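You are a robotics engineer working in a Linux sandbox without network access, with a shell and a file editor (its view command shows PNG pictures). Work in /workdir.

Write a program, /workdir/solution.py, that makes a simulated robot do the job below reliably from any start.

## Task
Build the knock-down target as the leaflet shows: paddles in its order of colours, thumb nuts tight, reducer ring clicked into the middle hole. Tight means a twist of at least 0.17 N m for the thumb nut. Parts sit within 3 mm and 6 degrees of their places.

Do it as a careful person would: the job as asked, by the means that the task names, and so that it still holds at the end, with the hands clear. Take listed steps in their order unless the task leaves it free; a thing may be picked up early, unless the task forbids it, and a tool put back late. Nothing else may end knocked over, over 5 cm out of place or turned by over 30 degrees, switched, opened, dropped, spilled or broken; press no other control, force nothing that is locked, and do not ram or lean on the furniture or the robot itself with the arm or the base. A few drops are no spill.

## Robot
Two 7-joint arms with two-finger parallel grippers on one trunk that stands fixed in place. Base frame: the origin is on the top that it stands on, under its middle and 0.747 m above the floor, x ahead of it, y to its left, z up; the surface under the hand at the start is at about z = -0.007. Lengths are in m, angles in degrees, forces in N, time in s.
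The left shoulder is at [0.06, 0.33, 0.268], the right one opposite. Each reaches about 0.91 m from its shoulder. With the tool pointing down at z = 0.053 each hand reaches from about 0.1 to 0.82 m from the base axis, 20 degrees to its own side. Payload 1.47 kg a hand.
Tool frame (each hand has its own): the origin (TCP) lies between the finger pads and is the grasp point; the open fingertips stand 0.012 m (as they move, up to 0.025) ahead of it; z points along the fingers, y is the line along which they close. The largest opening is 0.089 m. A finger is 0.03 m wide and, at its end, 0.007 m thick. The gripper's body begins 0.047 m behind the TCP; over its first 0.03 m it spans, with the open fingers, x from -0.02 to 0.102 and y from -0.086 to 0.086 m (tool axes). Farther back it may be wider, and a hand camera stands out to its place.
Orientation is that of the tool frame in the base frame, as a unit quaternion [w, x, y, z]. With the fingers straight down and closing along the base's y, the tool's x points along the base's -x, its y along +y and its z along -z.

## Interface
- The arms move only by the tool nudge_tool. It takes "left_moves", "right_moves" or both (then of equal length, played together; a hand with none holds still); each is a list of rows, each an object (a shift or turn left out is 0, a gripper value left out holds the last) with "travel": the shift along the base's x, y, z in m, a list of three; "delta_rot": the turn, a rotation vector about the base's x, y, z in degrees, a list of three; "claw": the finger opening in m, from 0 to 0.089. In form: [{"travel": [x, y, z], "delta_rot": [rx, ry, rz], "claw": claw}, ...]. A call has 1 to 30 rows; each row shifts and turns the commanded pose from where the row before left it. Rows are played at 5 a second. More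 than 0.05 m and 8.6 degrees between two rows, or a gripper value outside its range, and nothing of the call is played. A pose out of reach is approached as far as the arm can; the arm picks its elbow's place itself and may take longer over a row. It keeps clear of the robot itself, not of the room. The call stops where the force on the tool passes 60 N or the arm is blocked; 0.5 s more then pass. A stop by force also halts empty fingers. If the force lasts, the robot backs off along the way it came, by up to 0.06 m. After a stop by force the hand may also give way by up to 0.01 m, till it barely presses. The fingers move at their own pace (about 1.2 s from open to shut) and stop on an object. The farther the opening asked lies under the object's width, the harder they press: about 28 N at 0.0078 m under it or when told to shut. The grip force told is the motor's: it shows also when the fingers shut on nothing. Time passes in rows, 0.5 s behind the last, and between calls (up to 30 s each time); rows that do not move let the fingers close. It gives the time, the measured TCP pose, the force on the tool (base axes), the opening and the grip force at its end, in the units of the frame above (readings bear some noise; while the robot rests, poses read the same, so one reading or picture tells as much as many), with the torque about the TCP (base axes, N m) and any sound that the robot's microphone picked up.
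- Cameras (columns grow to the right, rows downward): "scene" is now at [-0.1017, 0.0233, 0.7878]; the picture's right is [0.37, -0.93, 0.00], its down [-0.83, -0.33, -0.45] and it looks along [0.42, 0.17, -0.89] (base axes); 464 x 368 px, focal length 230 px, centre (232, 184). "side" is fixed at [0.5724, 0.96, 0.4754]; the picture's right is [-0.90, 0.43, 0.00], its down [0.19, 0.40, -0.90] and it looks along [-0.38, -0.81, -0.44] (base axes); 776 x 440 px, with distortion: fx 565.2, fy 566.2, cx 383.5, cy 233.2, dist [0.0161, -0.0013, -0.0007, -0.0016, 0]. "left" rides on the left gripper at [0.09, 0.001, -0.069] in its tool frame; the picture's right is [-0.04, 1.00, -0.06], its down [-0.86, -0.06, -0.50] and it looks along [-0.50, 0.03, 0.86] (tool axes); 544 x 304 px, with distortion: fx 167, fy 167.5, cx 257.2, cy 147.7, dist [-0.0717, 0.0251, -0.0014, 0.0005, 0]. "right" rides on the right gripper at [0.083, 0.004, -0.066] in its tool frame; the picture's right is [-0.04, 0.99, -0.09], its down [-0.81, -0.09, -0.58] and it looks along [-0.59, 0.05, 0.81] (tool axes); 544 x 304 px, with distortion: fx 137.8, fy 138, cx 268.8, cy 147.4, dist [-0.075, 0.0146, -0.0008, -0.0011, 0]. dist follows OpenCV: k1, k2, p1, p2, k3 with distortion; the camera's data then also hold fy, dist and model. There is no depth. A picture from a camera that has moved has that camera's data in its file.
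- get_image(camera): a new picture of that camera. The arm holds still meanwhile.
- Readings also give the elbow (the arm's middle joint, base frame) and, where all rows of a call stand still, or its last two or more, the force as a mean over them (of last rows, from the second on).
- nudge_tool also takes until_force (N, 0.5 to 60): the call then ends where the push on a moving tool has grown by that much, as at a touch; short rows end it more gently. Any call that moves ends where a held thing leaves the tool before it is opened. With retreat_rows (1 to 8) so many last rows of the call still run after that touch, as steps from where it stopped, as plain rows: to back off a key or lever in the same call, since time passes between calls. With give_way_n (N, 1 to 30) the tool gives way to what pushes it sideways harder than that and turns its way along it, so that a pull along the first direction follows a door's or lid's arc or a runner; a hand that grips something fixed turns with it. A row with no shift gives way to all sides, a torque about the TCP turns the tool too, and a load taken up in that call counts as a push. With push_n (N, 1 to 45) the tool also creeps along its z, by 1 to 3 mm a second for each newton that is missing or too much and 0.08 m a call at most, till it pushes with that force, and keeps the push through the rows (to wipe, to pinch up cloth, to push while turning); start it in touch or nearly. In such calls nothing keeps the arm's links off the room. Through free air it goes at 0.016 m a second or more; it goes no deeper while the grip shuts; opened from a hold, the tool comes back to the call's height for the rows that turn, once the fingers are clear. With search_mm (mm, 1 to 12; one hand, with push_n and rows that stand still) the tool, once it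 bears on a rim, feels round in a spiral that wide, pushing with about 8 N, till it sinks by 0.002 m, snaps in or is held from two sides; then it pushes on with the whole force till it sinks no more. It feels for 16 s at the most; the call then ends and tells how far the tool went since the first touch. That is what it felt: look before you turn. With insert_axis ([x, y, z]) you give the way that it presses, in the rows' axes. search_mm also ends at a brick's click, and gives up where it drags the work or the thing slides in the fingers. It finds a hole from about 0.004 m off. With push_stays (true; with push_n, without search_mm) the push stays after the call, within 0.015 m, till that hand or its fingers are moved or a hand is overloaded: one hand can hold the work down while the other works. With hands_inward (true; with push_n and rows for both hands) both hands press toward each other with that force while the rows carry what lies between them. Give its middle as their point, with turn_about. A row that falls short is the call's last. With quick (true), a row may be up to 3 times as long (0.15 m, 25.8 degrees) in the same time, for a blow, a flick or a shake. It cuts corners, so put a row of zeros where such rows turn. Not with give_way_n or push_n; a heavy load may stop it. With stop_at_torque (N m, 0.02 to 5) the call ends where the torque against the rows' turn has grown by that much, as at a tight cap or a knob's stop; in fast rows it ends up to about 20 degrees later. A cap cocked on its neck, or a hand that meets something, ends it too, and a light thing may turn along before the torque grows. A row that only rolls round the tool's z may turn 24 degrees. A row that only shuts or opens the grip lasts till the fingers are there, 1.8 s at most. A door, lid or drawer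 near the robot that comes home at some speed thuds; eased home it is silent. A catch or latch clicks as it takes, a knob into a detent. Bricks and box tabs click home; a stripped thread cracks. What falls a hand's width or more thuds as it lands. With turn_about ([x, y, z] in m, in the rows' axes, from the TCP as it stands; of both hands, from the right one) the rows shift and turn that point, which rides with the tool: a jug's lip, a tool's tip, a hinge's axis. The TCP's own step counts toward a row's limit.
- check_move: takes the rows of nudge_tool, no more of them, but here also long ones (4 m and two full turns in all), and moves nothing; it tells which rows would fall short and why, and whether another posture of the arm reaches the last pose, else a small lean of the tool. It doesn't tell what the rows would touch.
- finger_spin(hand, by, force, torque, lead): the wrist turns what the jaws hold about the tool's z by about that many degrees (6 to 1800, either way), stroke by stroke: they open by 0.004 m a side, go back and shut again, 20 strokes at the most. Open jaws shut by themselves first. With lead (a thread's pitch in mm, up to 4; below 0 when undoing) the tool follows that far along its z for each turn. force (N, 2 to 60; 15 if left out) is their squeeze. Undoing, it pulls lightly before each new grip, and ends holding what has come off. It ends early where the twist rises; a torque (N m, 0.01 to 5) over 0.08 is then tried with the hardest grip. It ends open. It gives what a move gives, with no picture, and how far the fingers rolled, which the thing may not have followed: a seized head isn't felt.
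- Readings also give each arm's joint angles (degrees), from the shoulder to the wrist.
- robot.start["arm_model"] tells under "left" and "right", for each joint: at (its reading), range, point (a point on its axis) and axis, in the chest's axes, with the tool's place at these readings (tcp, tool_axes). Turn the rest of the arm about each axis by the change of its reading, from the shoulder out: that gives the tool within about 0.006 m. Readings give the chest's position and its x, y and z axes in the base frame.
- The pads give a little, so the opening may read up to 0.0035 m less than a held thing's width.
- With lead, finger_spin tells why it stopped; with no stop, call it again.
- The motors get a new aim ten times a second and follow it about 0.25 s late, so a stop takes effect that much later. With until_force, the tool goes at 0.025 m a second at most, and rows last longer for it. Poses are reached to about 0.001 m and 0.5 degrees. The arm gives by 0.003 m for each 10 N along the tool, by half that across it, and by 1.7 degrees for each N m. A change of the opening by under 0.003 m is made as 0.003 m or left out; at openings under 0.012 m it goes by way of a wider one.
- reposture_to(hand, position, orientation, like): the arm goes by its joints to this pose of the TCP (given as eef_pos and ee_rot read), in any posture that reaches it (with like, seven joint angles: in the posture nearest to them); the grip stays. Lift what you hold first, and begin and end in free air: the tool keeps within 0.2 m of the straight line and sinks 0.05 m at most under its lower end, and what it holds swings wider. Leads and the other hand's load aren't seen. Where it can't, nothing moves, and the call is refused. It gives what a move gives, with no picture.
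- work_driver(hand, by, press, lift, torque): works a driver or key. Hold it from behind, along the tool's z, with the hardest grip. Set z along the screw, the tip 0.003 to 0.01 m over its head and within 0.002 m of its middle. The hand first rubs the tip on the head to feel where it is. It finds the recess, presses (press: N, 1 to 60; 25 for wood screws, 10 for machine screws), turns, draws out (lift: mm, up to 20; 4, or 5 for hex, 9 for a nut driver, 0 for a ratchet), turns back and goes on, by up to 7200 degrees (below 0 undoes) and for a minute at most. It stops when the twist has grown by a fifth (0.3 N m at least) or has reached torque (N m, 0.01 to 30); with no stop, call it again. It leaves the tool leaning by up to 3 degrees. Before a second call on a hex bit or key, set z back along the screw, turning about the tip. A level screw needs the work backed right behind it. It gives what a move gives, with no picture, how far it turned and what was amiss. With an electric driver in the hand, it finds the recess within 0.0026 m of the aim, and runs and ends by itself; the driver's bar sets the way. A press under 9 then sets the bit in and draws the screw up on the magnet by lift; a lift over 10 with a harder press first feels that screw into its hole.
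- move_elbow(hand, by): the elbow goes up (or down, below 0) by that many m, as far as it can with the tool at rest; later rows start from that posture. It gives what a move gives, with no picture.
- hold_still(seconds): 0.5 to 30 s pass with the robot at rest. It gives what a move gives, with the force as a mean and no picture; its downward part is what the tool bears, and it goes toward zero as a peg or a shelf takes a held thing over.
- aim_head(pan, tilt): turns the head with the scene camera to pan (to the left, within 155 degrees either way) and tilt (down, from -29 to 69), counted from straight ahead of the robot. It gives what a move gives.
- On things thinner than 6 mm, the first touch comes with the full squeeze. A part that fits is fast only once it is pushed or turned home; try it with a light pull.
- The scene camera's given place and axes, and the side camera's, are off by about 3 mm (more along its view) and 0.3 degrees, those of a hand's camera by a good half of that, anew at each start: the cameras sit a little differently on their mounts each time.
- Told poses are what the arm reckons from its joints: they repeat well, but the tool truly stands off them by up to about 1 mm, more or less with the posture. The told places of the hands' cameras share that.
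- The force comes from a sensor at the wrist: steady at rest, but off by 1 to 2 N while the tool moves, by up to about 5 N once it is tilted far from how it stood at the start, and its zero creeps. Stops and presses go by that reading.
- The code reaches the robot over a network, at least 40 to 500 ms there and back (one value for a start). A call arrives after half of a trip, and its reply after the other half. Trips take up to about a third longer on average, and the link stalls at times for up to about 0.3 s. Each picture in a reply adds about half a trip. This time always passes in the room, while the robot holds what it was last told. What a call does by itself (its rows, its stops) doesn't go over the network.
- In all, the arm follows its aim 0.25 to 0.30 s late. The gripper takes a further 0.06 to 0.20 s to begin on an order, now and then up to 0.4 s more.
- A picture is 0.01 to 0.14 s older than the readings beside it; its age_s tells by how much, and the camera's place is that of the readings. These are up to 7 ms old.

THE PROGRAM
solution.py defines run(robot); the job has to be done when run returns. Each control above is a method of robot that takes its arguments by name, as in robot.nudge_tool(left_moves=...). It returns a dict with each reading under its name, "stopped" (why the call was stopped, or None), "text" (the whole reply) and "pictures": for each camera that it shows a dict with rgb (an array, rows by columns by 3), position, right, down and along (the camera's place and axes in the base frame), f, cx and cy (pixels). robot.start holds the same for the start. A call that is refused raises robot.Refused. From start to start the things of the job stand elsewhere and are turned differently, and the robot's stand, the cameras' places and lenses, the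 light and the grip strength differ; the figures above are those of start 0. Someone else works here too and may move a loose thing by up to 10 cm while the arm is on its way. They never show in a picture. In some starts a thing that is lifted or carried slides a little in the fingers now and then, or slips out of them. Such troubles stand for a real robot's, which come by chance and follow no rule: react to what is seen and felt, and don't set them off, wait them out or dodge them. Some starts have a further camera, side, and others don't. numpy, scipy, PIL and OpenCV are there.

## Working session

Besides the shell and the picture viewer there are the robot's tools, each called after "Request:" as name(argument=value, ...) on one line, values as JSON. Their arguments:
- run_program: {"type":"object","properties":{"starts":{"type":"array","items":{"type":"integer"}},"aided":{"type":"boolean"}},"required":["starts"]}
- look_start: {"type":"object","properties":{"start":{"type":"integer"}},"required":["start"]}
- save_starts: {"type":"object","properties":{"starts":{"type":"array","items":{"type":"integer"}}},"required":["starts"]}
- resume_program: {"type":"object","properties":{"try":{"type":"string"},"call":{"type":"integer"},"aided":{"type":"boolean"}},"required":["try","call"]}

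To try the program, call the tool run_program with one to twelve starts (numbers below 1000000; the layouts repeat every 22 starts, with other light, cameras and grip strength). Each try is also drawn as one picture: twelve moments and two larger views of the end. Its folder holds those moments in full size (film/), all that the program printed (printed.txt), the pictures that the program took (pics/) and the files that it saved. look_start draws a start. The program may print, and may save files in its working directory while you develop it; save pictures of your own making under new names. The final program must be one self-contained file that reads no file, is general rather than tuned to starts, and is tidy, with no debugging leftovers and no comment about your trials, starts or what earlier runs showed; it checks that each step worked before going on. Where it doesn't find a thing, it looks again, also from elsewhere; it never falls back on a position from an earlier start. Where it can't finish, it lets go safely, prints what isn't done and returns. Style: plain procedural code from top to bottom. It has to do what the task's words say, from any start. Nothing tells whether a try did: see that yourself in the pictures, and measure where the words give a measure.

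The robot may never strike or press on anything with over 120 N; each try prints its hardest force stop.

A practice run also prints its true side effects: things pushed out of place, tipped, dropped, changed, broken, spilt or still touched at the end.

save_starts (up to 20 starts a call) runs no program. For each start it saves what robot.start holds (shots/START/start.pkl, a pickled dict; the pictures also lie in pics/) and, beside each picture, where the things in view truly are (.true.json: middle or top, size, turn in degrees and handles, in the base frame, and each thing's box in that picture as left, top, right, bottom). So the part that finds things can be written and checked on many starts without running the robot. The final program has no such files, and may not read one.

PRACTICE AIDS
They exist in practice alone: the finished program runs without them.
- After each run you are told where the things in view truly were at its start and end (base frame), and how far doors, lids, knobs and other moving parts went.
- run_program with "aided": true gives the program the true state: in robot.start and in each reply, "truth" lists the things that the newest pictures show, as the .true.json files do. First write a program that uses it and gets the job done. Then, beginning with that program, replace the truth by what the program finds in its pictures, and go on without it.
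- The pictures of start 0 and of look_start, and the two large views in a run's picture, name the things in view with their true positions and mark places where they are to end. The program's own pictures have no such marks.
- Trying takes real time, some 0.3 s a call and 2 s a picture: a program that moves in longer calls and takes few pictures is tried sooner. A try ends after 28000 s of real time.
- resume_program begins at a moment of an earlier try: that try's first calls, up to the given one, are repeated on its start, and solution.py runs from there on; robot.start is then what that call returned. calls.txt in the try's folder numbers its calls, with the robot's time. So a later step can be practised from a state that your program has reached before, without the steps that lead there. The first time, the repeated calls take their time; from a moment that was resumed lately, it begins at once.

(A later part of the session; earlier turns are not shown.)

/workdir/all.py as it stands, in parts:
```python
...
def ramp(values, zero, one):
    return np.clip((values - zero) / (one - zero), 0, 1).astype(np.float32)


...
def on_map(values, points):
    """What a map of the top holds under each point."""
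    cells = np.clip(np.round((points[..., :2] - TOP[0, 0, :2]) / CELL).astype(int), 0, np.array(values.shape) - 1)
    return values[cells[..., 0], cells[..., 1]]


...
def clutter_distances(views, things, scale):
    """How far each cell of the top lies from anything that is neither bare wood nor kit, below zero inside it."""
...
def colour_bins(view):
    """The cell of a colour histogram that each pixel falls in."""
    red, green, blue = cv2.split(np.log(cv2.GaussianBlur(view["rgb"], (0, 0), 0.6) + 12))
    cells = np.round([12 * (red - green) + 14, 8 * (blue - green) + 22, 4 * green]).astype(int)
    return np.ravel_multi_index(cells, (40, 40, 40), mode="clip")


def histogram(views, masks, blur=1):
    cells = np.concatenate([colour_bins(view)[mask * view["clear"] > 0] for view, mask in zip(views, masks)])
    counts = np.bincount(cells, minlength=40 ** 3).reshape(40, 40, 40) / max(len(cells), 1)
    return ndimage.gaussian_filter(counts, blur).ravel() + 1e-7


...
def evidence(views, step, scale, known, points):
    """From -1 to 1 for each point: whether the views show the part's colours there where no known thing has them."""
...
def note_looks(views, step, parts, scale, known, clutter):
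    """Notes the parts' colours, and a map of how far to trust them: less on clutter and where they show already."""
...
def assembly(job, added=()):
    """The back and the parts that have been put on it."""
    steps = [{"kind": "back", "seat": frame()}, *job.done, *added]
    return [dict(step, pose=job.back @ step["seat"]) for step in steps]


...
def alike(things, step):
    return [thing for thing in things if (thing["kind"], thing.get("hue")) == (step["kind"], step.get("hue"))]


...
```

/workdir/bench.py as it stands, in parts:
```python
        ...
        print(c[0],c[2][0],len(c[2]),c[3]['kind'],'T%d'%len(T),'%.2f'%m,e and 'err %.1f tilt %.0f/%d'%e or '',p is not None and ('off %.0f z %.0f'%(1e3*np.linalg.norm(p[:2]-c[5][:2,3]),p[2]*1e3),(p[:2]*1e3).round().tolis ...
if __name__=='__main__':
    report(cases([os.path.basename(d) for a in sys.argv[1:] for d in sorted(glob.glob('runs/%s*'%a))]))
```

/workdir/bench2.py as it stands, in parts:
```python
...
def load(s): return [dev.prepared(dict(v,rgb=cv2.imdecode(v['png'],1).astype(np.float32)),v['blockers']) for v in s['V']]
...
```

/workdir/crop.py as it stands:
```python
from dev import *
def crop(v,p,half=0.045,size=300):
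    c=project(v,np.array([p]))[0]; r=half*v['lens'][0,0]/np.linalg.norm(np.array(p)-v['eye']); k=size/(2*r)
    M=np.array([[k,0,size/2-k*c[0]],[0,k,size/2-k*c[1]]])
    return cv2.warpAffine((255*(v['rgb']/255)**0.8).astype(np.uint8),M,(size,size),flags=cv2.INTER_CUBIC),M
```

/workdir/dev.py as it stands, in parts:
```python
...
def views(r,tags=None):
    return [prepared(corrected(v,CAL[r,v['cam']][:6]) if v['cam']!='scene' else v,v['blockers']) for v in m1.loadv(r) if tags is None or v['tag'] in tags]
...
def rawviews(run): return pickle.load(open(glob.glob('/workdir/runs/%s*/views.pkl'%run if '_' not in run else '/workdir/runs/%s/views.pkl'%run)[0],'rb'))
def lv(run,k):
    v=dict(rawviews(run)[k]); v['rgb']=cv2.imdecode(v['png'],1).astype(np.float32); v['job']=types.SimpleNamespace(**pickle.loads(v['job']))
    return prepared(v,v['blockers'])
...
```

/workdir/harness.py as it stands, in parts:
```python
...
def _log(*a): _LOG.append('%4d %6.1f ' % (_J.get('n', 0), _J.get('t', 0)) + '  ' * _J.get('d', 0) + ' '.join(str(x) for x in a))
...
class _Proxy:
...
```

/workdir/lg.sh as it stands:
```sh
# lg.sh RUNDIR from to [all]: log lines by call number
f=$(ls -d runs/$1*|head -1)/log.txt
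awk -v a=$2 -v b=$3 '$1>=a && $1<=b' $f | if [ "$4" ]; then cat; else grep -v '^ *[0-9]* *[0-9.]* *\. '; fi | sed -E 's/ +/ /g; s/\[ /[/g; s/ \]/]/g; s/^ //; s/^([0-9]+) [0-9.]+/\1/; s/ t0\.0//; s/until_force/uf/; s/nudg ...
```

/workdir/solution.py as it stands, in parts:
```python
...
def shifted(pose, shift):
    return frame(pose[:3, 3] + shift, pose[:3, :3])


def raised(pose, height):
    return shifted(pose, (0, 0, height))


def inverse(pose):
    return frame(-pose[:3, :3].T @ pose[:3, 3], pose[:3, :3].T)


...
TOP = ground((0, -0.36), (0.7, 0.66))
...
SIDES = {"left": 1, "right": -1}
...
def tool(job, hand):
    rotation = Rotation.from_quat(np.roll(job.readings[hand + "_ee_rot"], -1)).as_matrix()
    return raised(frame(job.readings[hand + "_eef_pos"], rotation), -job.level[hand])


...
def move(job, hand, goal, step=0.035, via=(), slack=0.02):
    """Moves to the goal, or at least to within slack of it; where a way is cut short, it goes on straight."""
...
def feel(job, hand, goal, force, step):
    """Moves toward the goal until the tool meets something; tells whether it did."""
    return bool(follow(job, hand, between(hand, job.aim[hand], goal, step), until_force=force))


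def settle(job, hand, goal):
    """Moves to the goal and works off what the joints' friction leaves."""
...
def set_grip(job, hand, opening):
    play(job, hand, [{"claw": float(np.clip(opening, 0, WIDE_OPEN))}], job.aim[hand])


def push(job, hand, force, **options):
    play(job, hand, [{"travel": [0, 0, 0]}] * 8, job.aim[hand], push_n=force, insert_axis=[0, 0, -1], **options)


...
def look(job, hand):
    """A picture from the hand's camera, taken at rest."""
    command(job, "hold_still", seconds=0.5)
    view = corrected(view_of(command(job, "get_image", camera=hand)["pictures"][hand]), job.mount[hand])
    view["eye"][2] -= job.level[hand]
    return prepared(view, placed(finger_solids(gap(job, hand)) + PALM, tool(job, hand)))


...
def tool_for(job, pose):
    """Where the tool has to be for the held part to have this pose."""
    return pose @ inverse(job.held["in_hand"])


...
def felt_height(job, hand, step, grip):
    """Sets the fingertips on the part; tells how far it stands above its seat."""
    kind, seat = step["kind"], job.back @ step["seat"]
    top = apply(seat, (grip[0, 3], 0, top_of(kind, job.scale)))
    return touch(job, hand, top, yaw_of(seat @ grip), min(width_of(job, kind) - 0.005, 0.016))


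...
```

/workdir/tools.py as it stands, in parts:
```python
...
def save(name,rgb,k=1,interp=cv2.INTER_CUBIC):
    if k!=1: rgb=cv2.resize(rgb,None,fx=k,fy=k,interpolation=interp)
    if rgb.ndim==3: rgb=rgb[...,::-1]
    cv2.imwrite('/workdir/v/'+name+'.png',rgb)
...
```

```bash
cd /workdir; sed -n 150,400p src/f_plan.py; grep -n "^def " src/e_look.py src/c_vision.py
```

```text
        return np.inf
    return 80 * max(0.25 - min(distances), 0) + 20 * max(max(distances) - 0.63, 0)


def plan(job, things, places, grips):
    """Readies a hand that can bring one of the parts to one of the places; gives (hand, part, grip, pose) or None."""
    def effort(hand, thing, place):
        return (strain(hand, thing["pose"], place) + (hand != job.hand) + 2 * apart(thing["pose"], places[0])
                + 5 * doubts(job, thing))

    trips = list(itertools.product(things, places))
    for hand in sorted(SIDES, key=lambda hand: min((effort(hand, *trip) for trip in trips), default=0)):
        choice = sorted((trip for trip in trips if effort(hand, *trip) < np.inf), key=lambda trip: effort(hand, *trip))
        if choice:
            ready(job, hand)
        for thing, place in choice:
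            best = best_grip(job, hand, thing, place, grips)
            if best:
                return hand, thing, best[0], place @ best[1]
    return None


def free_places(job, thing, turns, enough=0.06, count=3):
    """A few level poses on bare top where the part has room and the hands get to it well, the best first."""
    room = np.minimum(job.clutter, distance_to(solids_of(others_than(job, thing), job.scale), TOP))
    room = np.minimum(room, TOP[..., 0] - 0.09)
    cloud = points_on(solids_of([dict(thing, pose=frame())], job.scale), 0.02)
    yaw = yaw_of(thing["pose"] @ flat(0, 0, 0, 90)) - 90
    rated = []
    for spot, turned in itertools.product(TOP[::10, ::10].reshape(-1, 3), turns):
        pose = flat(*spot, yaw + turned)
        clear, strains = on_map(room, apply(pose, cloud)).min(), [strain(hand, pose) for hand in SIDES]
        if clear > 0.008 and min(strains) < 1:
            passage = on_map(job.clutter, points_along([job.back[:3, 3], spot], 0.02)).min()
            remote = 3 * apart(pose, thing["pose"]) + 30 * max(spot[0] - job.back[0, 3] - 0.05, 0)
            rated.append((min(sum(strains), 2) + remote - 60 * min(clear, enough) - 100 * min(passage, 0.1), pose))
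    places = []
    for _, pose in sorted(rated, key=lambda entry: entry[0]):
        if len(places) < count and all(apart(pose, other) > 0.06 for other in places):
            places.append(pose)
    return places


def turning_places(job, thing):
    """A few free poses for a round part on its side, from which the right hand can stand it up."""
    ready(job, "right")
    grips, places = steep_grips(job, thing["kind"]), []
    for spot in free_places(job, thing, (0,), 0.14, 15):
        if len(places) < 4 and best_grip(job, "right", dict(thing, pose=spot), spot, grips):
            poses = [flat(*spot[:3, 3], yaw) @ on_its_side(job, thing["kind"]) for yaw in range(0, 360, 45)]
            places += [pose for pose in poses if best_grip(job, "right", dict(thing, pose=pose), spot, grips)]
    return places


def way_round(job, hand, goal):
    """Corners of a way to the goal that takes a small held part around the assembly and the standing spacers."""
    extent = abs(points_on(solids_of([dict(job.held, pose=frame())], job.scale), 1)[:, :2]).max()
    half = np.array([0.065, 0.12]) * job.scale + extent + 0.015
    start, (x, y), (goal_x, goal_y, z) = job.aim[hand], half + 0.005, apply(inverse(job.back), goal[:3, 3])
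    corners = apply(job.back, [(x, y, z), (x, -y, z), (-x, -y, z), (-x, y, z)])
    gates = apply(job.back, [(x, goal_y, z), (-x, goal_y, z), (goal_x, y, z), (goal_x, -y, z)])
    spacers = solids_of(alike(job.loose, {"kind": "spacer"}), job.scale)

    def cost(via):
        points = points_along([start[:3, 3], *via, goal[:3, 3]], 0.005) * (1, 1, 0)
        across = (abs(apply(inverse(job.back), points)[:, :2]) < half).all(1)
        over_spacer = distance_to(spacers, points) < extent
        return len(via) + np.sum(1 + 4 * across + 5 * over_spacer + 40 * (on_map(job.clutter, points) < 0.035))

    ways = [(*first, gate) for count in range(3) for first in itertools.permutations(corners, count) for gate in gates]
    for via in sorted([()] + ways, key=cost)[:6] if extent < 0.06 else ():
        if in_reach(job, hand, between(hand, start, goal, 0.06, 45, via)):
            return via
    return ()
src/e_look.py:10:def look(job, hand):
src/e_look.py:18:def look_from(job, hand, pose):
src/e_look.py:23:def assembly(job, added=()):
src/e_look.py:29:def spot_back(job):
src/e_look.py:41:def measure_back(job, hand):
src/e_look.py:66:def calibrate(job):
src/e_look.py:78:def middle_of(job, thing):
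src/e_look.py:82:def doubts(job, thing):
src/e_look.py:87:def missed(job, thing, message):
src/e_look.py:93:def survey(job):
src/e_look.py:110:def read_leaflet(job, views):
src/e_look.py:122:def measure_again(job, view, start, spread, added=()):
src/e_look.py:131:def track_back(job, view, added=()):
src/e_look.py:144:def turned_like(pose, other, period):
src/e_look.py:150:def find_again(job, view, thing):
src/e_look.py:160:def alike(things, step):
src/e_look.py:164:def look_around(job, spot):
src/e_look.py:177:def search_closely(job, step, known, spots):
src/e_look.py:199:def look_again(job, step):
src/c_vision.py:5:def ramp(values, zero, one):
src/c_vision.py:9:def colour_maps(rgb):
src/c_vision.py:28:def hue_name(colours):
src/c_vision.py:34:def paint(mask, view, solids, value, grow=0):
src/c_vision.py:48:def prepared(view, blockers):
src/c_vision.py:54:def behind(view, things, scale):
src/c_vision.py:63:def edge_rows(kind, pose, scale, view):
src/c_vision.py:79:def nearest_edges(view, rows, reach):
src/c_vision.py:103:def fit(views, kind, pose, scale, spread, slack=0.005, about=None):
src/c_vision.py:156:def ground(low, high, z=0.0):
src/c_vision.py:165:def on_map(values, points):
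src/c_vision.py:171:def ground_around(pose, reach):
src/c_vision.py:175:def footprints(views, kind, scale, grid):
src/c_vision.py:189:def stencils(kind, scale, yaw):
src/c_vision.py:202:def stand_out(cover, seen, masks):
src/c_vision.py:216:def likely_poses(views, kind, scale, grid):
src/c_vision.py:230:def bare_around(views, pose, radius):
src/c_vision.py:236:def find_parts(views, kind, scale, grid, others):
src/c_vision.py:256:def find_back(views, scales, grid, spread):
src/c_vision.py:272:def colours_at(view, points):
src/c_vision.py:277:def clutter_distances(views, things, scale):
src/c_vision.py:296:def colour_bins(view):
src/c_vision.py:303:def histogram(views, masks, blur=1):
src/c_vision.py:309:def colours_of(views, things, scale):
src/c_vision.py:316:def evidence(views, step, scale, known, points):
src/c_vision.py:334:def note_looks(views, step, parts, scale, known, clutter):
src/c_vision.py:343:def stray_spots(views, step, scale, known, grid):
src/c_vision.py:351:def points_in(kind, scale):
src/c_vision.py:358:def mean_weight(space, weights, points):
src/c_vision.py:362:def filling_poses(kind, scale, space, weights):
src/c_vision.py:385:def find_strays(views, step, scale, known, spot):
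src/c_vision.py:410:def levelled(kind, pose, scale):
src/c_vision.py:417:def grounded(kind, pose, scale):
src/c_vision.py:423:def as_it_lies(kind, pose, scale):
src/c_vision.py:437:def on_row(rows, spots):
src/c_vision.py:444:def read_order(view):
```

```bash
cd /workdir; sed -n '8,28p;76,230p' src/e_look.py; sed -n 385,435p src/c_vision.py
```

```text
def look(job, hand):
    """A picture from the hand's camera, taken at rest."""
    command(job, "hold_still", seconds=0.5)
    view = corrected(view_of(command(job, "get_image", camera=hand)["pictures"][hand]), job.mount[hand])
    view["eye"][2] -= job.level[hand]
    return prepared(view, placed(finger_solids(gap(job, hand)) + PALM, tool(job, hand)))


def look_from(job, hand, pose):
    move(job, hand, pose, slack=np.inf)
    return look(job, hand)


def assembly(job, added=()):
    """The back and the parts that have been put on it."""
    steps = [{"kind": "back", "seat": frame()}, *job.done, *added]
    return [dict(step, pose=job.back @ step["seat"]) for step in steps]




def middle_of(job, thing):
    return thing["pose"] @ frame((0, 0, top_of(thing["kind"], job.scale) / 2))


def doubts(job, thing):
    """How often a part has been sought in vain just where this one is seen."""
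    return sum(apart(middle_of(job, thing), pose) < 0.006 for pose in job.misses)


def missed(job, thing, message):
    """The trouble of a part that is not as it was seen; its place is noted as doubtful."""
    job.misses.append(middle_of(job, thing))
    return Trouble(message)


def survey(job):
    """Looks over the whole top for the parts that are still needed, each attempt from elsewhere; gives the views."""
    ready(job, "right")
    set_grip(job, "right", WIDE_OPEN)
    rise(job, "right", 0.22)
    x = (0.31, 0.31, 0.37, 0.23)[job.attempt % 4]
    views = [look_from(job, "right", tool_at((x, y, 0.28), 90, 25) @ frame((-0.09, 0, 0.067)))
             for y in np.linspace(0.38, -0.16, 5)]
    job.loose = []
    for kind in KIT:
        needed = sum(step["kind"] == kind for step in job.steps)
        if needed:
            found = find_parts(views, kind, job.scale, TOP, assembly(job) + job.loose)
            job.loose += sorted(found, key=lambda thing: doubts(job, thing))[:needed]
    return views


def read_leaflet(job, views):
    """The paddles' colours in the leaflet's order, once two pictures agree on it."""
    in_kit = sorted(thing["hue"] for thing in job.loose if thing["kind"] == "paddle")
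    orders = [read_order(view) for view in views]
    for ahead, aside, height in ((0.08, -0.07, 0.2), (0.08, 0, 0.2), (0.08, -0.14, 0.2), (0.12, -0.07, 0.16)):
        orders.append(read_order(look_from(job, "right", tool_at(job.back[:3, 3] + (ahead, aside, height), 180, -25))))
        fitting = [order for order in orders if order and sorted(order) == in_kit]
        if fitting and fitting.count(max(fitting, key=fitting.count)) > 1:
            return max(fitting, key=fitting.count)
    raise Trouble("the order of colours cannot be read from the leaflet")


def measure_again(job, view, start, spread, added=()):
    """The back's pose near start, by its own edges or by the face plate's once that hides it: (support, pose)."""
    things = [dict(thing, pose=start @ thing["seat"]) for thing in assembly(job, added)]
    guide = max(things, key=lambda thing: thing["kind"] == "plate")
    view = behind(view, [thing for thing in things[1:] if thing is not guide], job.scale)
    seen = fit([view], guide["kind"], guide["pose"], job.scale, spread)
    return seen["support"], flat(*seen["pose"][:2, 3], 0, yaw_of(seen["pose"]))


def track_back(job, view, added=()):
    """Brings the back's pose up to date, searching around if it has been moved; tells whether it was found."""
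    fits = [measure_again(job, view, job.back, LEVEL_FIT, added)]
    if fits[0][0] < 0.8:
        guide = max(assembly(job, added), key=lambda thing: thing["kind"] == "plate")
        for _, pose in likely_poses([view], guide["kind"], job.scale, ground_around(guide["pose"], 0.28))[:3]:
            fits.append(measure_again(job, view, turned_like(pose, job.back, 180), LEVEL_FIT, added))
    support, pose = max(fits, key=lambda result: result[0])
    if support > 0.6:
        job.back = pose
    return support > 0.6


def turned_like(pose, other, period):
    """Of the level poses that look the same, the one that is turned most like the other."""
    turned = wrap((yaw_of(pose) - yaw_of(other)) * 360 / period) * period / 360 if period else 0
    return flat(*pose[:2, 3], 0, yaw_of(other) + turned)


def find_again(job, view, thing):
    """The exact pose of a part that the view shows from close by."""
    kind, before = thing["kind"], thing["pose"]
    for other in find_parts([view], kind, job.scale, ground_around(before, 0.16), assembly(job)):
        pose = turned_like(other["pose"], before, KIT[kind]["period"])
        if alike([other], thing) and apart(pose, before) < 0.008 and abs(yaw_of(pose @ inverse(before))) < 8:
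            return pose
    raise missed(job, thing, f"the {kind} is no longer where it was seen")


def alike(things, step):
    return [thing for thing in things if (thing["kind"], thing.get("hue")) == (step["kind"], step.get("hue"))]


def look_around(job, spot):
    """Views of a spot from several sides, from as near as the hand stays in reach and clear of the clutter."""
    above = job.back
    for point in points_along([job.back[:3, 3], spot[:3, 3] * (1, 1, 0)], 0.01):
        if on_map(job.clutter, point) < 0.1 or not 0.24 < from_shoulder("right", frame(point))[0] < 0.68:
            break
        above = frame(point)
    heading = from_shoulder("right", above)[1] + 10 * (job.attempt % 3 - 1)
    poses = [tool_at((*above[:2, 3], 0.15), heading + roll) for roll in (-130, -65, 0, 65, 130)]
    ready(job, "right")
    return [look_from(job, "right", pose) for pose in poses if in_reach(job, "right", [pose])]


def search_closely(job, step, known, spots):
    """The step's part as close views of the spots show it, or None."""
    def merit(thing):
        return thing["merit"] * 0.8 ** min(doubts(job, thing), 3)

    found = []
    for spot in spots:
        for _ in range(2):
            views = look_around(job, spot)
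            near = find_strays(views, step, job.scale, known, spot) if len(views) > 1 else []
            if not near:
                break
            found.append(max(near, key=merit))
            if merit(found[-1]) > 0.6:
                return found[-1]
            if apart(found[-1]["pose"], spot) < 0.06:
                break
            spot = found[-1]["pose"]
    return max((thing for thing in found if merit(thing) > 0.18), default=None,
               key=lambda thing: merit(thing) - apart(thing["pose"], spots[0]))


def look_again(job, step):
    """Finds the back and the parts anew, and searches closely for the step's part if one is missing."""
    ready(job, "right")
    track_back(job, look(job, "right"))
    views = survey(job)
    sure = [thing for thing in job.loose if not alike([thing], step) or doubts(job, thing) <= (thing["merit"] > 0.8)]
    if len(alike(sure, step)) >= len(alike(job.steps, step)):
        return
    spots = stray_spots(views, step, job.scale, assembly(job) + sure, TOP)[:6]
    if job.lost is not None:
        spots.sort(key=lambda spot: apart(spot, job.lost) > 0.15)
        spots.insert(int(bool(spots) and apart(spots[0], job.lost) <= 0.15), job.lost)
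    thing = search_closely(job, step, assembly(job) + sure, spots[:4])
    if thing:
        job.loose = sure + [thing]
def find_strays(views, step, scale, known, spot):
    """The ways in which the part may be lying near the spot, on the top or on other things, each with its merit."""
    kind, solids = step["kind"], solids_of(known, scale)
    space = ground_around(flat(*spot[:2, 3], 0), 0.15)[:, :, None] + np.arange(-3, 45)[:, None] * [0, 0, CELL]
    weights = evidence(views, step, scale, known, space)
    likely = weights > -0.7
    weights[likely] -= distance_to(solids, space[likely]) < -0.002
    weights[space[..., 2] < -0.001] = -1
    views = [behind(view, known, scale) for view in views]
    found, cloud = [], points_in(kind, scale)
    shifts = [(0, 0, 0), (0.007, 0, 0), (-0.007, 0, 0), (0, 0.007, 0), (0, -0.007, 0)]
    poses = [way for pose in filling_poses(kind, scale, space, weights) for way in ways_up(kind, pose, scale)]
    for pose, shift in itertools.product(poses, shifts):
        level = levelled(kind, pose, scale)
        for guess, lift, tilt, chance in ((grounded(kind, level, scale), 0, 0, 1), (level, 0.004, 0, 0.9),
                                          (pose, 0.004, 6, 0.8)):
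            seen = fit(views, kind, shifted(guess, shift), scale, (0.004, 0.004, lift, tilt, tilt, 6))
            points = apply(seen["pose"], cloud)
            filled = ramp(mean_weight(space, weights, points), -0.5, 0.2)
            resting = ramp(abs(min(points[:, 2].min(), max(distance_to(solids, points).min(), 0))), 0.008, 0.003)
            found.append(dict(as_it_lies(kind, seen["pose"], scale), hue=step.get("hue"),
                              merit=chance * seen["support"] * filled * resting))
    return found


def levelled(kind, pose, scale):
    """The part tipped about its middle until it stands or lies level."""
    middle, axis = np.array([0, 0, top_of(kind, scale) / 2]), np.cross(pose[:3, 2], (0, 0, 1))
    tip = turn(axis / (np.linalg.norm(axis) + 1e-9) * wrap(4 * tilt_of(pose)) / 4)
    return frame(apply(pose, middle), tip @ pose[:3, :3]) @ frame(-middle)


def grounded(kind, pose, scale):
    """The level part let down on the top."""
    solids = solids_of([{"kind": kind, "pose": pose}], scale)
    return raised(pose, -min((middle - abs(axes) @ half)[2] for _, axes, middle, half in solids))


def as_it_lies(kind, pose, scale):
    """The part, taken as right way up and, if it is round, with its y level; astray unless it stands on the top."""
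    if tilt_of(pose) > (130 if "collar" in KIT[kind] else 90):
        pose = end_for_end(kind, pose, scale)
    if tilt_of(pose) < 7 and pose[2, 3] < 0.003:
        return {"kind": kind, "pose": flat(*pose[:2, 3], 0, yaw_of(pose))}
    if not KIT[kind]["period"]:
        heading = np.degrees(np.arctan2(pose[1, 2], pose[0, 2]))
        pose = flat(*pose[:3, 3], heading) @ frame(rotation=turn((0, tilt_of(pose), 0)))
    return {"kind": kind, "pose": pose, "astray": True}


# ---------------------------------------------------------------- reading the leaflet
```

```bash
cd /workdir
cat > xbase.py <<'E'

def _job(robot, name, n):
    RV = [v for v in _pk.load(open('/workdir/runs/%s/views.pkl' % name, 'rb')) if v['n'] <= n + 2]
    job = types.SimpleNamespace(**_pk.loads(RV[-1]['job']))
    job.robot = robot; job.readings = dict(robot.start); job.clutter = np.ones(TOP.shape[:2])
    for h in SIDES: job.aim[h] = tool(job, h)
    _J['job'] = job
    return job
def run(robot):
    try: experiment(_Proxy(robot))
    except Exception: _log(_tb.format_exc()); raise
    finally:
        open('log.txt', 'w').write('\n'.join(_LOG)); _pk.dump(_VIEWS, open('views.pkl', 'wb'))
E
echo 'cd /workdir; cat src/*.py harness.py xbase.py $1 > solution.py; python -c "import solution"' > xb.sh
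cat > x1.py <<'E'
def experiment(robot):
    job = _job(robot, '035_start88', 1022); hand = job.hand; step = job.steps[0]
    entry, rest, most = np.array(step["heights"]) * job.scale / 1000
    goal0 = tool_for(job, job.back @ step["seat"]); grip = inverse(job.back @ step['seat']) @ goal0
    width = job.held['width']; job.held = None
    print('scale', job.scale)
    for off in [(1.5,0),(-1.5,0),(0,1.5),(0,-1.5),(2.5,1),(-2,-2),(1,-3),(-3,1)]:
        goal = shifted(goal0, (off[0]/1000, off[1]/1000, 0))
        feel(job, hand, raised(goal, entry + 0.009), 6, 0.005)
        settle(job, hand, raised(goal, entry + 0.004))
        feel(job, hand, raised(goal, rest - 0.006), 3, 0.001)
        s = 'off %s down %s' % (off, (tool(job, hand) - goal0)[:3, 3] * 1e3)
        set_grip(job, hand, width + 0.008)
        move(job, hand, raised(job.aim[hand], 0.04), 0.02)
        look(job, hand)
        h = felt_height(job, hand, step, grip); s += ' touch %.1f' % (h * 1e3)
        for k in range(2):
            if h < 0.004: break
            a = tool(job, hand); t0 = job.readings['clock']
            push(job, hand, 8, search_mm=4)
            s += ' search %s %.0fs' % ((tool(job, hand) - a)[:3, 3] * 1e3, job.readings['clock'] - t0)
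            h = felt_height(job, hand, step, grip); s += ' touch %.1f' % (h * 1e3)
        print(s, job.sounds)
        move(job, hand, raised(goal0, 0.04), 0.02)
        set_grip(job, hand, width + 0.01)
        look(job, hand)
        settle(job, hand, raised(goal0, h))
        set_grip(job, hand, width - 0.009)
        move(job, hand, raised(goal0, 0.03), 0.01)
E
sh xb.sh x1.py; sed -n 1020,1026p runs/035_start88/calls.txt | cut -c1-150
```

```text
1020 1484.6 s nudge_tool
1021 1486.8 s nudge_tool
1022 1488.4 s nudge_tool
1023 1489.5 s hold_still
1024 1489.5 s get_image
1025 1491.6 s nudge_tool
1026 1492.5 s nudge_tool
```

Request:
resume_program(try="035_start88", call=1022, aided=true)

```text
start 88: the program ran to its end; ended at 1727 s after 164 calls; force stops 0; side effects: tg reducer is still touched; picture: runs/036_start88/film.png
truly, at the start (base frame, m): target back middle [0.304, 0.203, 0.021], turned -91.0 degrees; buffer strip middle [0.464, 0.172, -0.001], turned -95.0 degrees; yellow paddle middle [0.35, -0.071, -0.002], turned -92.0 degrees; orange paddle middle [0.228, -0.131, -0.002], turned 106.0 degrees; red paddle middle [0.237, -0.05, -0.002], turned 106.0 degrees; orange paddle middle [0.122, 0.063, -0.002], turned -54.0 degrees; yellow paddle middle [0.344, 0.004, -0.002], turned -104.0 degrees; keeper bar middle [0.481, -0.101, -0.002], turned -76.0 degrees; spacer middle [0.181, 0.293, 0.01], turned -158.0 degrees; spacer middle [0.183, 0.239, 0.01], turned 149.0 degrees; spacer middle [0.181, 0.101, 0.01], turned 175.0 degrees; spacer middle [0.113, 0.124, 0.01], turned -178.0 degrees; face plate middle [0.313, 0.426, 0.003], turned 3.0 degrees; thumb nut middle [0.4, 0.291, 0.001], turned 153.0 degrees; thumb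 nut middle [0.404, 0.213, 0.001], turned -141.0 degrees; thumb nut middle [0.403, 0.116, 0.001], turned 154.0 degrees
truly, at the end (base frame, m): target back middle [0.303, 0.203, 0.021], turned -91.0 degrees; buffer strip middle [0.331, 0.202, 0.006], turned -91.0 degrees; yellow paddle middle [0.302, 0.125, 0.017], turned -91.0 degrees; orange paddle middle [0.303, 0.164, 0.017], turned -91.0 degrees; red paddle middle [0.303, 0.203, 0.017], turned -91.0 degrees; orange paddle middle [0.304, 0.241, 0.017], turned -91.0 degrees; yellow paddle middle [0.305, 0.279, 0.017], turned -91.0 degrees; keeper bar middle [0.265, 0.203, 0.028], turned -91.0 degrees; spacer middle [0.254, 0.308, 0.018], turned 132.0 degrees; spacer middle [0.353, 0.098, 0.018], turned -138.0 degrees; spacer middle [0.356, 0.306, 0.018], turned -163.0 degrees; spacer middle [0.25, 0.099, 0.018], turned 166.0 degrees; face plate middle [0.304, 0.202, 0.046], turned -91.0 degrees; thumb nut middle [0.356, 0.306, 0.045], turned 45.0 degrees; thumb nut middle [0.254, 0.308, 0.045], turned -163.0 degrees; thumb nut middle [0.353, 0.097, 0.045], turned 85.0 degrees
scale 0.966599014136825
off (1.5, 0) down [1.7 0.3 5. ] touch 5.9 search [ 6.7 -2.4 -4.5] 17s touch 1.4 
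off (-1.5, 0) down [-0.8  0.2  1.5] touch 1.3 
off (0, 1.5) down [-0.1  1.3  4.8] touch 1.3 
off (0, -1.5) down [-0.2 -0.5  4. ] touch 1.4 
off (2.5, 1) down [2.4 0.8 5.8] touch 1.2 
off (-2, -2) down [-1.9 -1.5  5.5] touch 6.6 search [ 2.6  0.7 -6.3] 7s touch 0.2 heard: snap
off (1, -3) down [ 1.2 -2.6  5. ] touch 1.5 heard: snapheard: pop
off (-3, 1) down [-3.1  1.4  5.1] touch 1.3 heard: snapheard: pop
```

```bash
cd /workdir; W=330 sh lg.sh 036 0 200 all | grep -E "search_mm|pop" | cut -c1-330; sed -i "s/'035_start88', 1022/'035_start96', 1156/; s/for off in \[.*\]:/for off in (np.random.default_rng(1).normal(size=(24,2))*1.5).round(1).tolist():/; s/print(s, job.sounds)/print(s, job.sounds); job.sounds = ''/" x1.py; sh xb.sh x1.py
```

```text
14 . r 8 push_n: 8, search_mm: 4 [337.2 199.3 83.] y164.1 t0.2 F [0.2, 0.3, 8.1] M [0.04, -0.01, -0.01] g 0.0164 0.5 E-1/48 the right tool went since the first touch: [0.006, -0.0026, -0.0047]
114 . r 8 push_n: 8, search_mm: 4 [333.3 202.2 81.9] y164.1 t0.3 F [-0.3, -1.2, 1.8] M [0.03, -0.04, 0.0] g 0.0161 0.0 E-4/48 the right tool went since the first touch: [0.0022, 0.0005, -0.0063] heard: snap @8 it sank and bears again, or is held from two sides
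126 . r 3 [330.2 200.7 103.] y164.1 t0.2 F [0.0, 0.1, -0.2] M [0.0, -0.01, 0.0] g 0.0313 26.2 E-4/48 heard: pop
```

Request:
resume_program(try="035_start96", call=1156)

```text
start 96: the program ran to its end; ended at 2360 s after 480 calls; force stops 0; side effects: tg reducer is still touched; picture: runs/037_start96/film.png
truly, at the start (base frame, m): target back middle [0.338, 0.165, 0.03], turned -93.0 degrees; buffer strip middle [0.501, 0.171, 0.006], turned -87.0 degrees; yellow paddle middle [0.169, -0.092, 0.005], turned -113.0 degrees; orange paddle middle [0.322, -0.158, 0.005], turned -74.0 degrees; red paddle middle [0.404, -0.014, 0.005], turned -81.0 degrees; orange paddle middle [0.423, -0.085, 0.005], turned 86.0 degrees; yellow paddle middle [0.297, -0.055, 0.005], turned 108.0 degrees; keeper bar middle [0.51, -0.083, 0.005], turned -88.0 degrees; spacer middle [0.232, 0.242, 0.018], turned 173.0 degrees; spacer middle [0.2, 0.156, 0.018], turned 179.0 degrees; spacer middle [0.225, 0.067, 0.018], turned 165.0 degrees; spacer middle [0.223, 0.011, 0.018], turned 156.0 degrees; face plate middle [0.342, 0.399, 0.011], turned 16.0 degrees; thumb nut middle [0.446, 0.219, 0.008], turned 170.0 degrees; thumb nut middle [0.435, 0.175, 0.008], turned 180.0 degrees; thumb nut middle [0.455, 0.105, 0.008], turned 168.0 degrees
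truly, at the end (base frame, m): target back middle [0.338, 0.165, 0.03], turned -93.0 degrees; buffer strip middle [0.366, 0.164, 0.014], turned -93.0 degrees; yellow paddle middle [0.333, 0.082, 0.026], turned -93.0 degrees; orange paddle middle [0.336, 0.124, 0.026], turned -93.0 degrees; red paddle middle [0.337, 0.165, 0.026], turned -93.0 degrees; orange paddle middle [0.34, 0.206, 0.026], turned -93.0 degrees; yellow paddle middle [0.342, 0.248, 0.026], turned -93.0 degrees; keeper bar middle [0.296, 0.167, 0.037], turned -93.0 degrees; spacer middle [0.288, 0.28, 0.027], turned 131.0 degrees; spacer middle [0.388, 0.05, 0.027], turned 160.0 degrees; spacer middle [0.399, 0.274, 0.027], turned -169.0 degrees; spacer middle [0.277, 0.056, 0.027], turned 159.0 degrees; face plate middle [0.339, 0.165, 0.057], turned -93.0 degrees; thumb nut middle [0.399, 0.275, 0.056], turned 58.0 degrees; thumb nut middle [0.288, 0.28, 0.056], turned 64.0 degrees; thumb nut middle [0.277, 0.055, 0.056], turned 175.0 degrees
scale 1.039294156253458
off [0.5, 1.2] down [0.6 1.  5.5] touch 6.8 search [-1.3 -5.1 -5.5] 13s touch 1.3 
off [0.5, -2.0] down [ 0.8 -2.3  6.4] touch 7.1 search [ 0.9 -2.  -5.9] 5s touch 1.3 
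off [1.4, 0.7] down [1.5 1.  5.7] touch 1.2 
off [-0.8, 0.9] down [-0.2  0.6  0.8] touch 1.1 
off [0.5, 0.4] down [0.4 0.6 0.7] touch 1.4 
off [0.0, 0.8] down [0.  0.8 2.1] touch 1.1 
off [-1.1, -0.2] down [-0.8 -0.1  1.4] touch 1.3 
off [-0.7, 0.9] down [-0.8  0.6  1.5] touch 1.2 
off [0.1, -0.4] down [ 0.  -0.4  2.1] touch 1.4 
off [-1.2, -0.4] down [-0.8 -0.2  2. ] touch 1.4 
off [0.0, -0.4] down [ 0.1 -0.2  1.5] touch 1.3 
off [1.9, 1.5] down [1.7 1.4 5.7] touch 1.1 
off [-4.1, -2.8] down [-3.8 -2.9  5.4] touch 1.5 
off [-0.3, -0.6] down [0.2 0.  1.2] touch 1.2 
off [0.3, 0.3] down [0.6 0.4 0.8] touch 1.3 
off [3.2, -1.7] down [ 3.4 -1.7  6. ] touch 6.7 search [-1.6 -3.3 -5.5] 8s touch 1.4 
off [-0.6, 3.1] down [-0.5  3.   6.2] touch 6.3 search [-2.2  0.  -5.1] 3s touch 1.4 
off [1.0, 1.0] down [0.5 0.7 5.3] touch 1.3 
off [-0.8, -2.5] down [-0.3 -2.3  5.9] touch 7.1 search [ 0.8 -0.3 -5.6] 5s touch 1.4 
off [0.3, 0.2] down [-0.4  0.4  0.8] touch 1.2 
off [-1.8, -1.0] down [-1.1 -0.4  1.9] touch 1.3 
off [-0.1, -1.4] down [ 0.  -0.8  4.4] touch 1.2 
off [-0.1, 0.1] down [0.4 0.  1.4] touch 1.3 
off [0.1, -0.8] down [ 0.1 -0.5  4.6] touch 1.4
```

```bash
cd /workdir; W=200 sh lg.sh 035_start96 1215 1330 | grep -vE "look #|> ready|> park" | head -50; sed -n 296,384p src/c_vision.py
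```

```text
1227 = find_parts ring []
1227 = stray_spots []
1227 > look_around
1256 = find_strays []
1256 !!! do_step no loose ring is to be seen
1256 > back_off
1258 > do_step ring (28, 0, 40.5)
1258 > hover ring (28, 0, 40.5)
1264 = plan right grasp [367.7 163.5 77.] y-17.9 release [367.7 163.5 77.] y-17.9 t0.0 w35 checks 8
1267 = fit plate sup 0.96 d [-0.1 -0.1 0.] r[0. 0. -0.] at [338.5 164.9 45.7] y-2.9 
1271 = fit plate sup 0.90 d [1.3 -0.4 0.] r[0. 0. -0.] at [339.8 164.5 45.7] y-2.9 
1271 = fit ring sup 0.76 d [2.6 0.3 0.] r[0. 0. 0.] at [371.5 163.3 43.3] y-62.9 
1271 = seen_seated True
1275 = touch 7.4
1275 = inspect False
1275 > look_again ring (28, 0, 40.5)
1281 = fit plate sup 0.88 d [-1.5 0.5 0.] r[0. 0. 0.] at [338.4 165. 45.7] y-2.9 
1281 > survey
1300 = find_parts ring []
1300 = stray_spots []
1300 > look_around
1328 = find_strays []
1328 !!! do_step no loose ring is to be seen
1328 > back_off
1330 > do_step ring (28, 0, 40.5)
1330 > hover ring (28, 0, 40.5)
def colour_bins(view):
    """The cell of a colour histogram that each pixel falls in."""
    red, green, blue = cv2.split(np.log(cv2.GaussianBlur(view["rgb"], (0, 0), 0.6) + 12))
    cells = np.round([12 * (red - green) + 14, 8 * (blue - green) + 22, 4 * green]).astype(int)
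    return np.ravel_multi_index(cells, (40, 40, 40), mode="clip")


def histogram(views, masks, blur=1):
    cells = np.concatenate([colour_bins(view)[mask * view["clear"] > 0] for view, mask in zip(views, masks)])
    counts = np.bincount(cells, minlength=40 ** 3).reshape(40, 40, 40) / max(len(cells), 1)
    return ndimage.gaussian_filter(counts, blur).ravel() + 1e-7


def colours_of(views, things, scale):
    """The histogram of the colours that these things show, in more or less light."""
    solids = [solid for thing in things for solid in placed(KIT[thing["kind"]]["body"], thing["pose"], scale)]
    masks = [cv2.erode(paint(0 * view["clear"], view, solids, 1), None, iterations=2) for view in views]
    return histogram(views, masks, (1, 1, 2.5))


def evidence(views, step, scale, known, points):
    """From -1 to 1 for each point: whether the views show the part's colours there where no known thing has them."""
    odds = np.log(step["colours"] / (histogram(views, [1] * len(views)) + 0.002 * step["colours"]))
    match = 2 * ramp(odds / (odds @ step["colours"]), -0.2, 0.6) - 1
    total, shown = 0, 0.5
    for view in views:
        explained = 0 * view["clear"]
        for thing in known:
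            kind = KIT[thing["kind"]]
            holes = [post(x, y, radius, z, z) for x, y, radius, z in kind.get("marks", [])]
            paint(explained, view, solids_of([thing], scale), float(kind["colour"] == KIT[step["kind"]]["colour"]), 1)
            paint(explained, view, placed(holes + kind.get("trim", []), thing["pose"], scale), 1, 1)
        pixels = project(view, points)
        total += sample(np.minimum(match[colour_bins(view)], 1 - explained) * view["clear"], pixels)
        shown += sample(view["clear"], pixels)
    return np.minimum(total / shown, on_map(step["trust"], points))


def note_looks(views, step, parts, scale, known, clutter):
    """Notes the parts' colours, and a map of how far to trust them: less on clutter and where they show already."""
    step["colours"] = colours_of(views, parts, scale)
    near_open_top = CELL * ndimage.distance_transform_edt(clutter < 0.07) < 0.095
    step["trust"] = np.where(near_open_top & (TOP[..., 0] > 0.04), clutter > 0.004, -1)
    already = ndimage.maximum_filter(evidence(views, step, scale, known, TOP), 5) > 0.3
    step["trust"] = np.minimum(step["trust"], 1 - 0.7 * already)


def stray_spots(views, step, scale, known, grid):
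    """The places where a small patch of the part's colours shows, the clearest first."""
    patches = np.maximum(evidence(views, step, scale, known, grid + (0, 0, 0.008)), 0)
    spotty = cv2.GaussianBlur(patches, (0, 0), 3) - 2 * cv2.GaussianBlur(patches, (0, 0), 14)
    peaks = map(tuple, np.argwhere((spotty == ndimage.maximum_filter(spotty, 41)) & (spotty > 0.05)))
    return [frame(grid[peak]) for peak in sorted(peaks, key=lambda peak: -spotty[peak])]


def points_in(kind, scale):
    """Points scattered through a part, in its own frame."""
    random, solids = np.random.default_rng(0), solids_of([{"kind": kind, "pose": frame()}], scale)
    cloud = np.vstack([random.uniform(-half, half, (900, 3)) @ axes.T + middle for _, axes, middle, half in solids])
    return random.permutation(cloud[distance_to(solids, cloud) < 0])[:120]


def mean_weight(space, weights, points):
    return ndimage.map_coordinates(weights, ((points - space[0, 0, 0]) / CELL).T, order=1, cval=-1).mean(0)


def filling_poses(kind, scale, space, weights):
    """A few poses in which the part fills the most weight in a grid of points, by random search."""
    random, cloud = np.random.default_rng(0), points_in(kind, scale)
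    middle = cloud.mean(0)
    chance = np.maximum(ndimage.uniform_filter(weights, 3).ravel().astype(float), 1e-4) ** 3
    places = space.reshape(-1, 3)[random.choice(chance.size, 1500, p=chance / chance.sum())]
    tilts = random.normal(0, 0.25 if KIT[kind]["period"] else 1, (1500, 2))
    turns = Rotation.from_euler("xyz", np.c_[tilts, random.uniform(0, 2 * np.pi, 1500)]).as_matrix()
    scores, size = np.full(1500, -2.0), np.linalg.norm(cloud - middle, axis=1).mean()
    for stride in np.geomspace(0.5 * size, 0.0005, 40):
        new_places = places + random.normal(0, stride, places.shape) * (1, 1, 0.5)
        new_turns = Rotation.from_rotvec(random.normal(0, 0.6 * stride / size, places.shape)).as_matrix() @ turns
        new_scores = mean_weight(space, weights, (cloud - middle) @ new_turns.transpose(0, 2, 1) + new_places[:, None])
        better = new_scores > scores
        places[better], turns[better], scores[better] = new_places[better], new_turns[better], new_scores[better]
    best = []
    for k in np.argsort(-scores):
        away = np.linalg.norm(places[best] - places[k], axis=1)
        if len(best) < 10 and scores[k] > 0 and sum(away < 0.015) < 2 and sum(away < 0.1) < 6:
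            best.append(k)
    return [frame(places[k], turns[k]) @ frame(-middle) for k in best]
```

```bash
cd /workdir; cat t30.py; cat dev.py | head -60; grep -E "look #" runs/035_start96/log.txt | awk '$1>1200 && $1<1260' | awk '{print $1,$5}' | tr '\n' ' '
```

```text
from dev import *
ims=[]
for r,p in (('028_start1',(.385,.212,.005)),('028_start13',(.378,.185,.01)),('028_start20',(.39,.184,.01)),('028_start9',(.443,.167,.012))):
    V=rawviews(r)
    ks=[k for k,v in enumerate(V) if abs(v['tool'][2,3]-.15)<.01 and v['n']>150][:5]
    for k in (ks[1],ks[3]):
        v=lv(r,k); ims.append(cv2.resize((255*(v['rgb']/255)**.8).astype(np.uint8),None,fx=1.4,fy=1.4,interpolation=cv2.INTER_CUBIC))
im=np.concatenate([np.concatenate(ims[i:i+2],1) for i in range(0,8,2)],0)
cv2.imwrite('v/b28.png',im[...,::-1])
import glob,pickle,time
from tools import save,grid as mosaic,truth
exec(compile(''.join(open(f).read() for f in sorted(glob.glob('/workdir/src/*.py'))),'all.py','exec'))
open('/workdir/all.py','w').write(''.join(open(f).read() for f in sorted(glob.glob('/workdir/src/*.py'))))
np.set_printoptions(suppress=True,precision=2,linewidth=170)
import m1
RUNS=m1.RUNS; tb=m1.tb
CAL=pickle.load(open('/workdir/cal.pkl','rb'))
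def views(r,tags=None):
    return [prepared(corrected(v,CAL[r,v['cam']][:6]) if v['cam']!='scene' else v,v['blockers']) for v in m1.loadv(r) if tags is None or v['tag'] in tags]
def overlay(v,things,scale,k=3):
    im=cv2.resize((255*(v['rgb']/255)**0.75).astype(np.uint8),None,fx=k,fy=k,interpolation=cv2.INTER_CUBIC)
    for t in things:
        for p in project(v,edge_rows(t['kind'],t['pose'],scale,v)[:,0]): cv2.circle(im,tuple(np.round((p+.5)*k-.5).astype(int).tolist()),1,(255,0,255),-1)
    return im
import functools as _ft
@_ft.lru_cache(4)
def rawviews(run): return pickle.load(open(glob.glob('/workdir/runs/%s*/views.pkl'%run if '_' not in run else '/workdir/runs/%s/views.pkl'%run)[0],'rb'))
def lv(run,k):
    v=dict(rawviews(run)[k]); v['rgb']=cv2.imdecode(v['png'],1).astype(np.float32); v['job']=types.SimpleNamespace(**pickle.loads(v['job']))
    return prepared(v,v['blockers'])
def edgeplot(v,things,scale,k=2):
    im=cv2.resize((255*(v['rgb']/255)**0.8).astype(np.uint8),None,fx=k,fy=k,interpolation=cv2.INTER_CUBIC)
    for t in things:
        rows=edge_rows(t['kind'],t['pose'],scale,v)
        if len(rows)<2: continue
        f,a,d=nearest_edges(v,rows,2); p=project(v,rows[:,0])
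        al=max(.8,.0008*v['lens'][0,0]/np.linalg.norm(t['pose'][:3,3]-v['eye']))
        for q,m,dd in zip(p,np.linalg.norm(p-f,axis=1),d): cv2.circle(im,tuple(np.round((q+.5)*k-.5).astype(int).tolist()),1,(255,0,0) if dd<=.15 else (255,0,255) if m>al else (0,255,0),-1)
    return im
1208 #108 1215 #109 1218 #110 1221 #111 1224 #112 1227 #113 1236 #114 1241 #115 1246 #116 1251 #117 1256 #118 
```

```bash
cd /workdir; cat > t35.py <<'E'
from dev import *
from crop import crop
def looks(run):
    RV=rawviews(run); k=next(i for i,v in enumerate(RV) if pickle.loads(v['job'])['loose']); J0=lv(run,k)['job']
    V=[lv(run,i) for i in range(k-5,k)]
    cl=clutter_distances(V,assembly(J0)+J0.loose,J0.scale)
    return V,J0,cl
if __name__=='__main__':
    run='035_start96'
    V,J0,cl=looks(run)
    W=[lv(run,k) for k in range(114,119)]; job=W[0]['job']; step=job.steps[0]
    note_looks(V,step,alike(J0.loose,step),job.scale,assembly(J0)+J0.loose,cl)
    odds = np.log(step["colours"] / (histogram(W, [1] * len(W)) + 0.002 * step["colours"]))
    match = 2 * ramp(odds / (odds @ step["colours"]), -0.2, 0.6) - 1
    p=np.array([.369,.163,.058]); q=alike(J0.loose,step)[0]['pose'][:3,3]+[0,0,.008]
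    r1=np.hstack([crop(v,q,.05,280)[0] for v in V]); r2=np.hstack([crop(v,p,.05,280)[0] for v in W])
    r3=np.hstack([crop(dict(v,rgb=np.repeat((127+127*match[colour_bins(v)])[...,None],3,2)),p,.05,280)[0] for v in W])
    save('a',np.vstack([r1,r2,r3])); print(on_map(step['trust'],p), evidence(W,step,job.scale,assembly(job),p+np.array([[[x,0,z] for x in np.linspace(-.02,.02,9)] for z in (-.005,0,.005)])))
E
python3 t35.py
```

```text
1.0 [[-0.82 -0.36 -0.14  0.   -0.23 -0.46 -0.12  0.   -0.47]
 [-0.65 -0.36 -0.33 -0.03 -0.25 -0.36 -0.17  0.15 -0.29]
 [-0.6  -0.43 -0.36 -0.19 -0.18 -0.11 -0.18  0.36 -0.57]]
```

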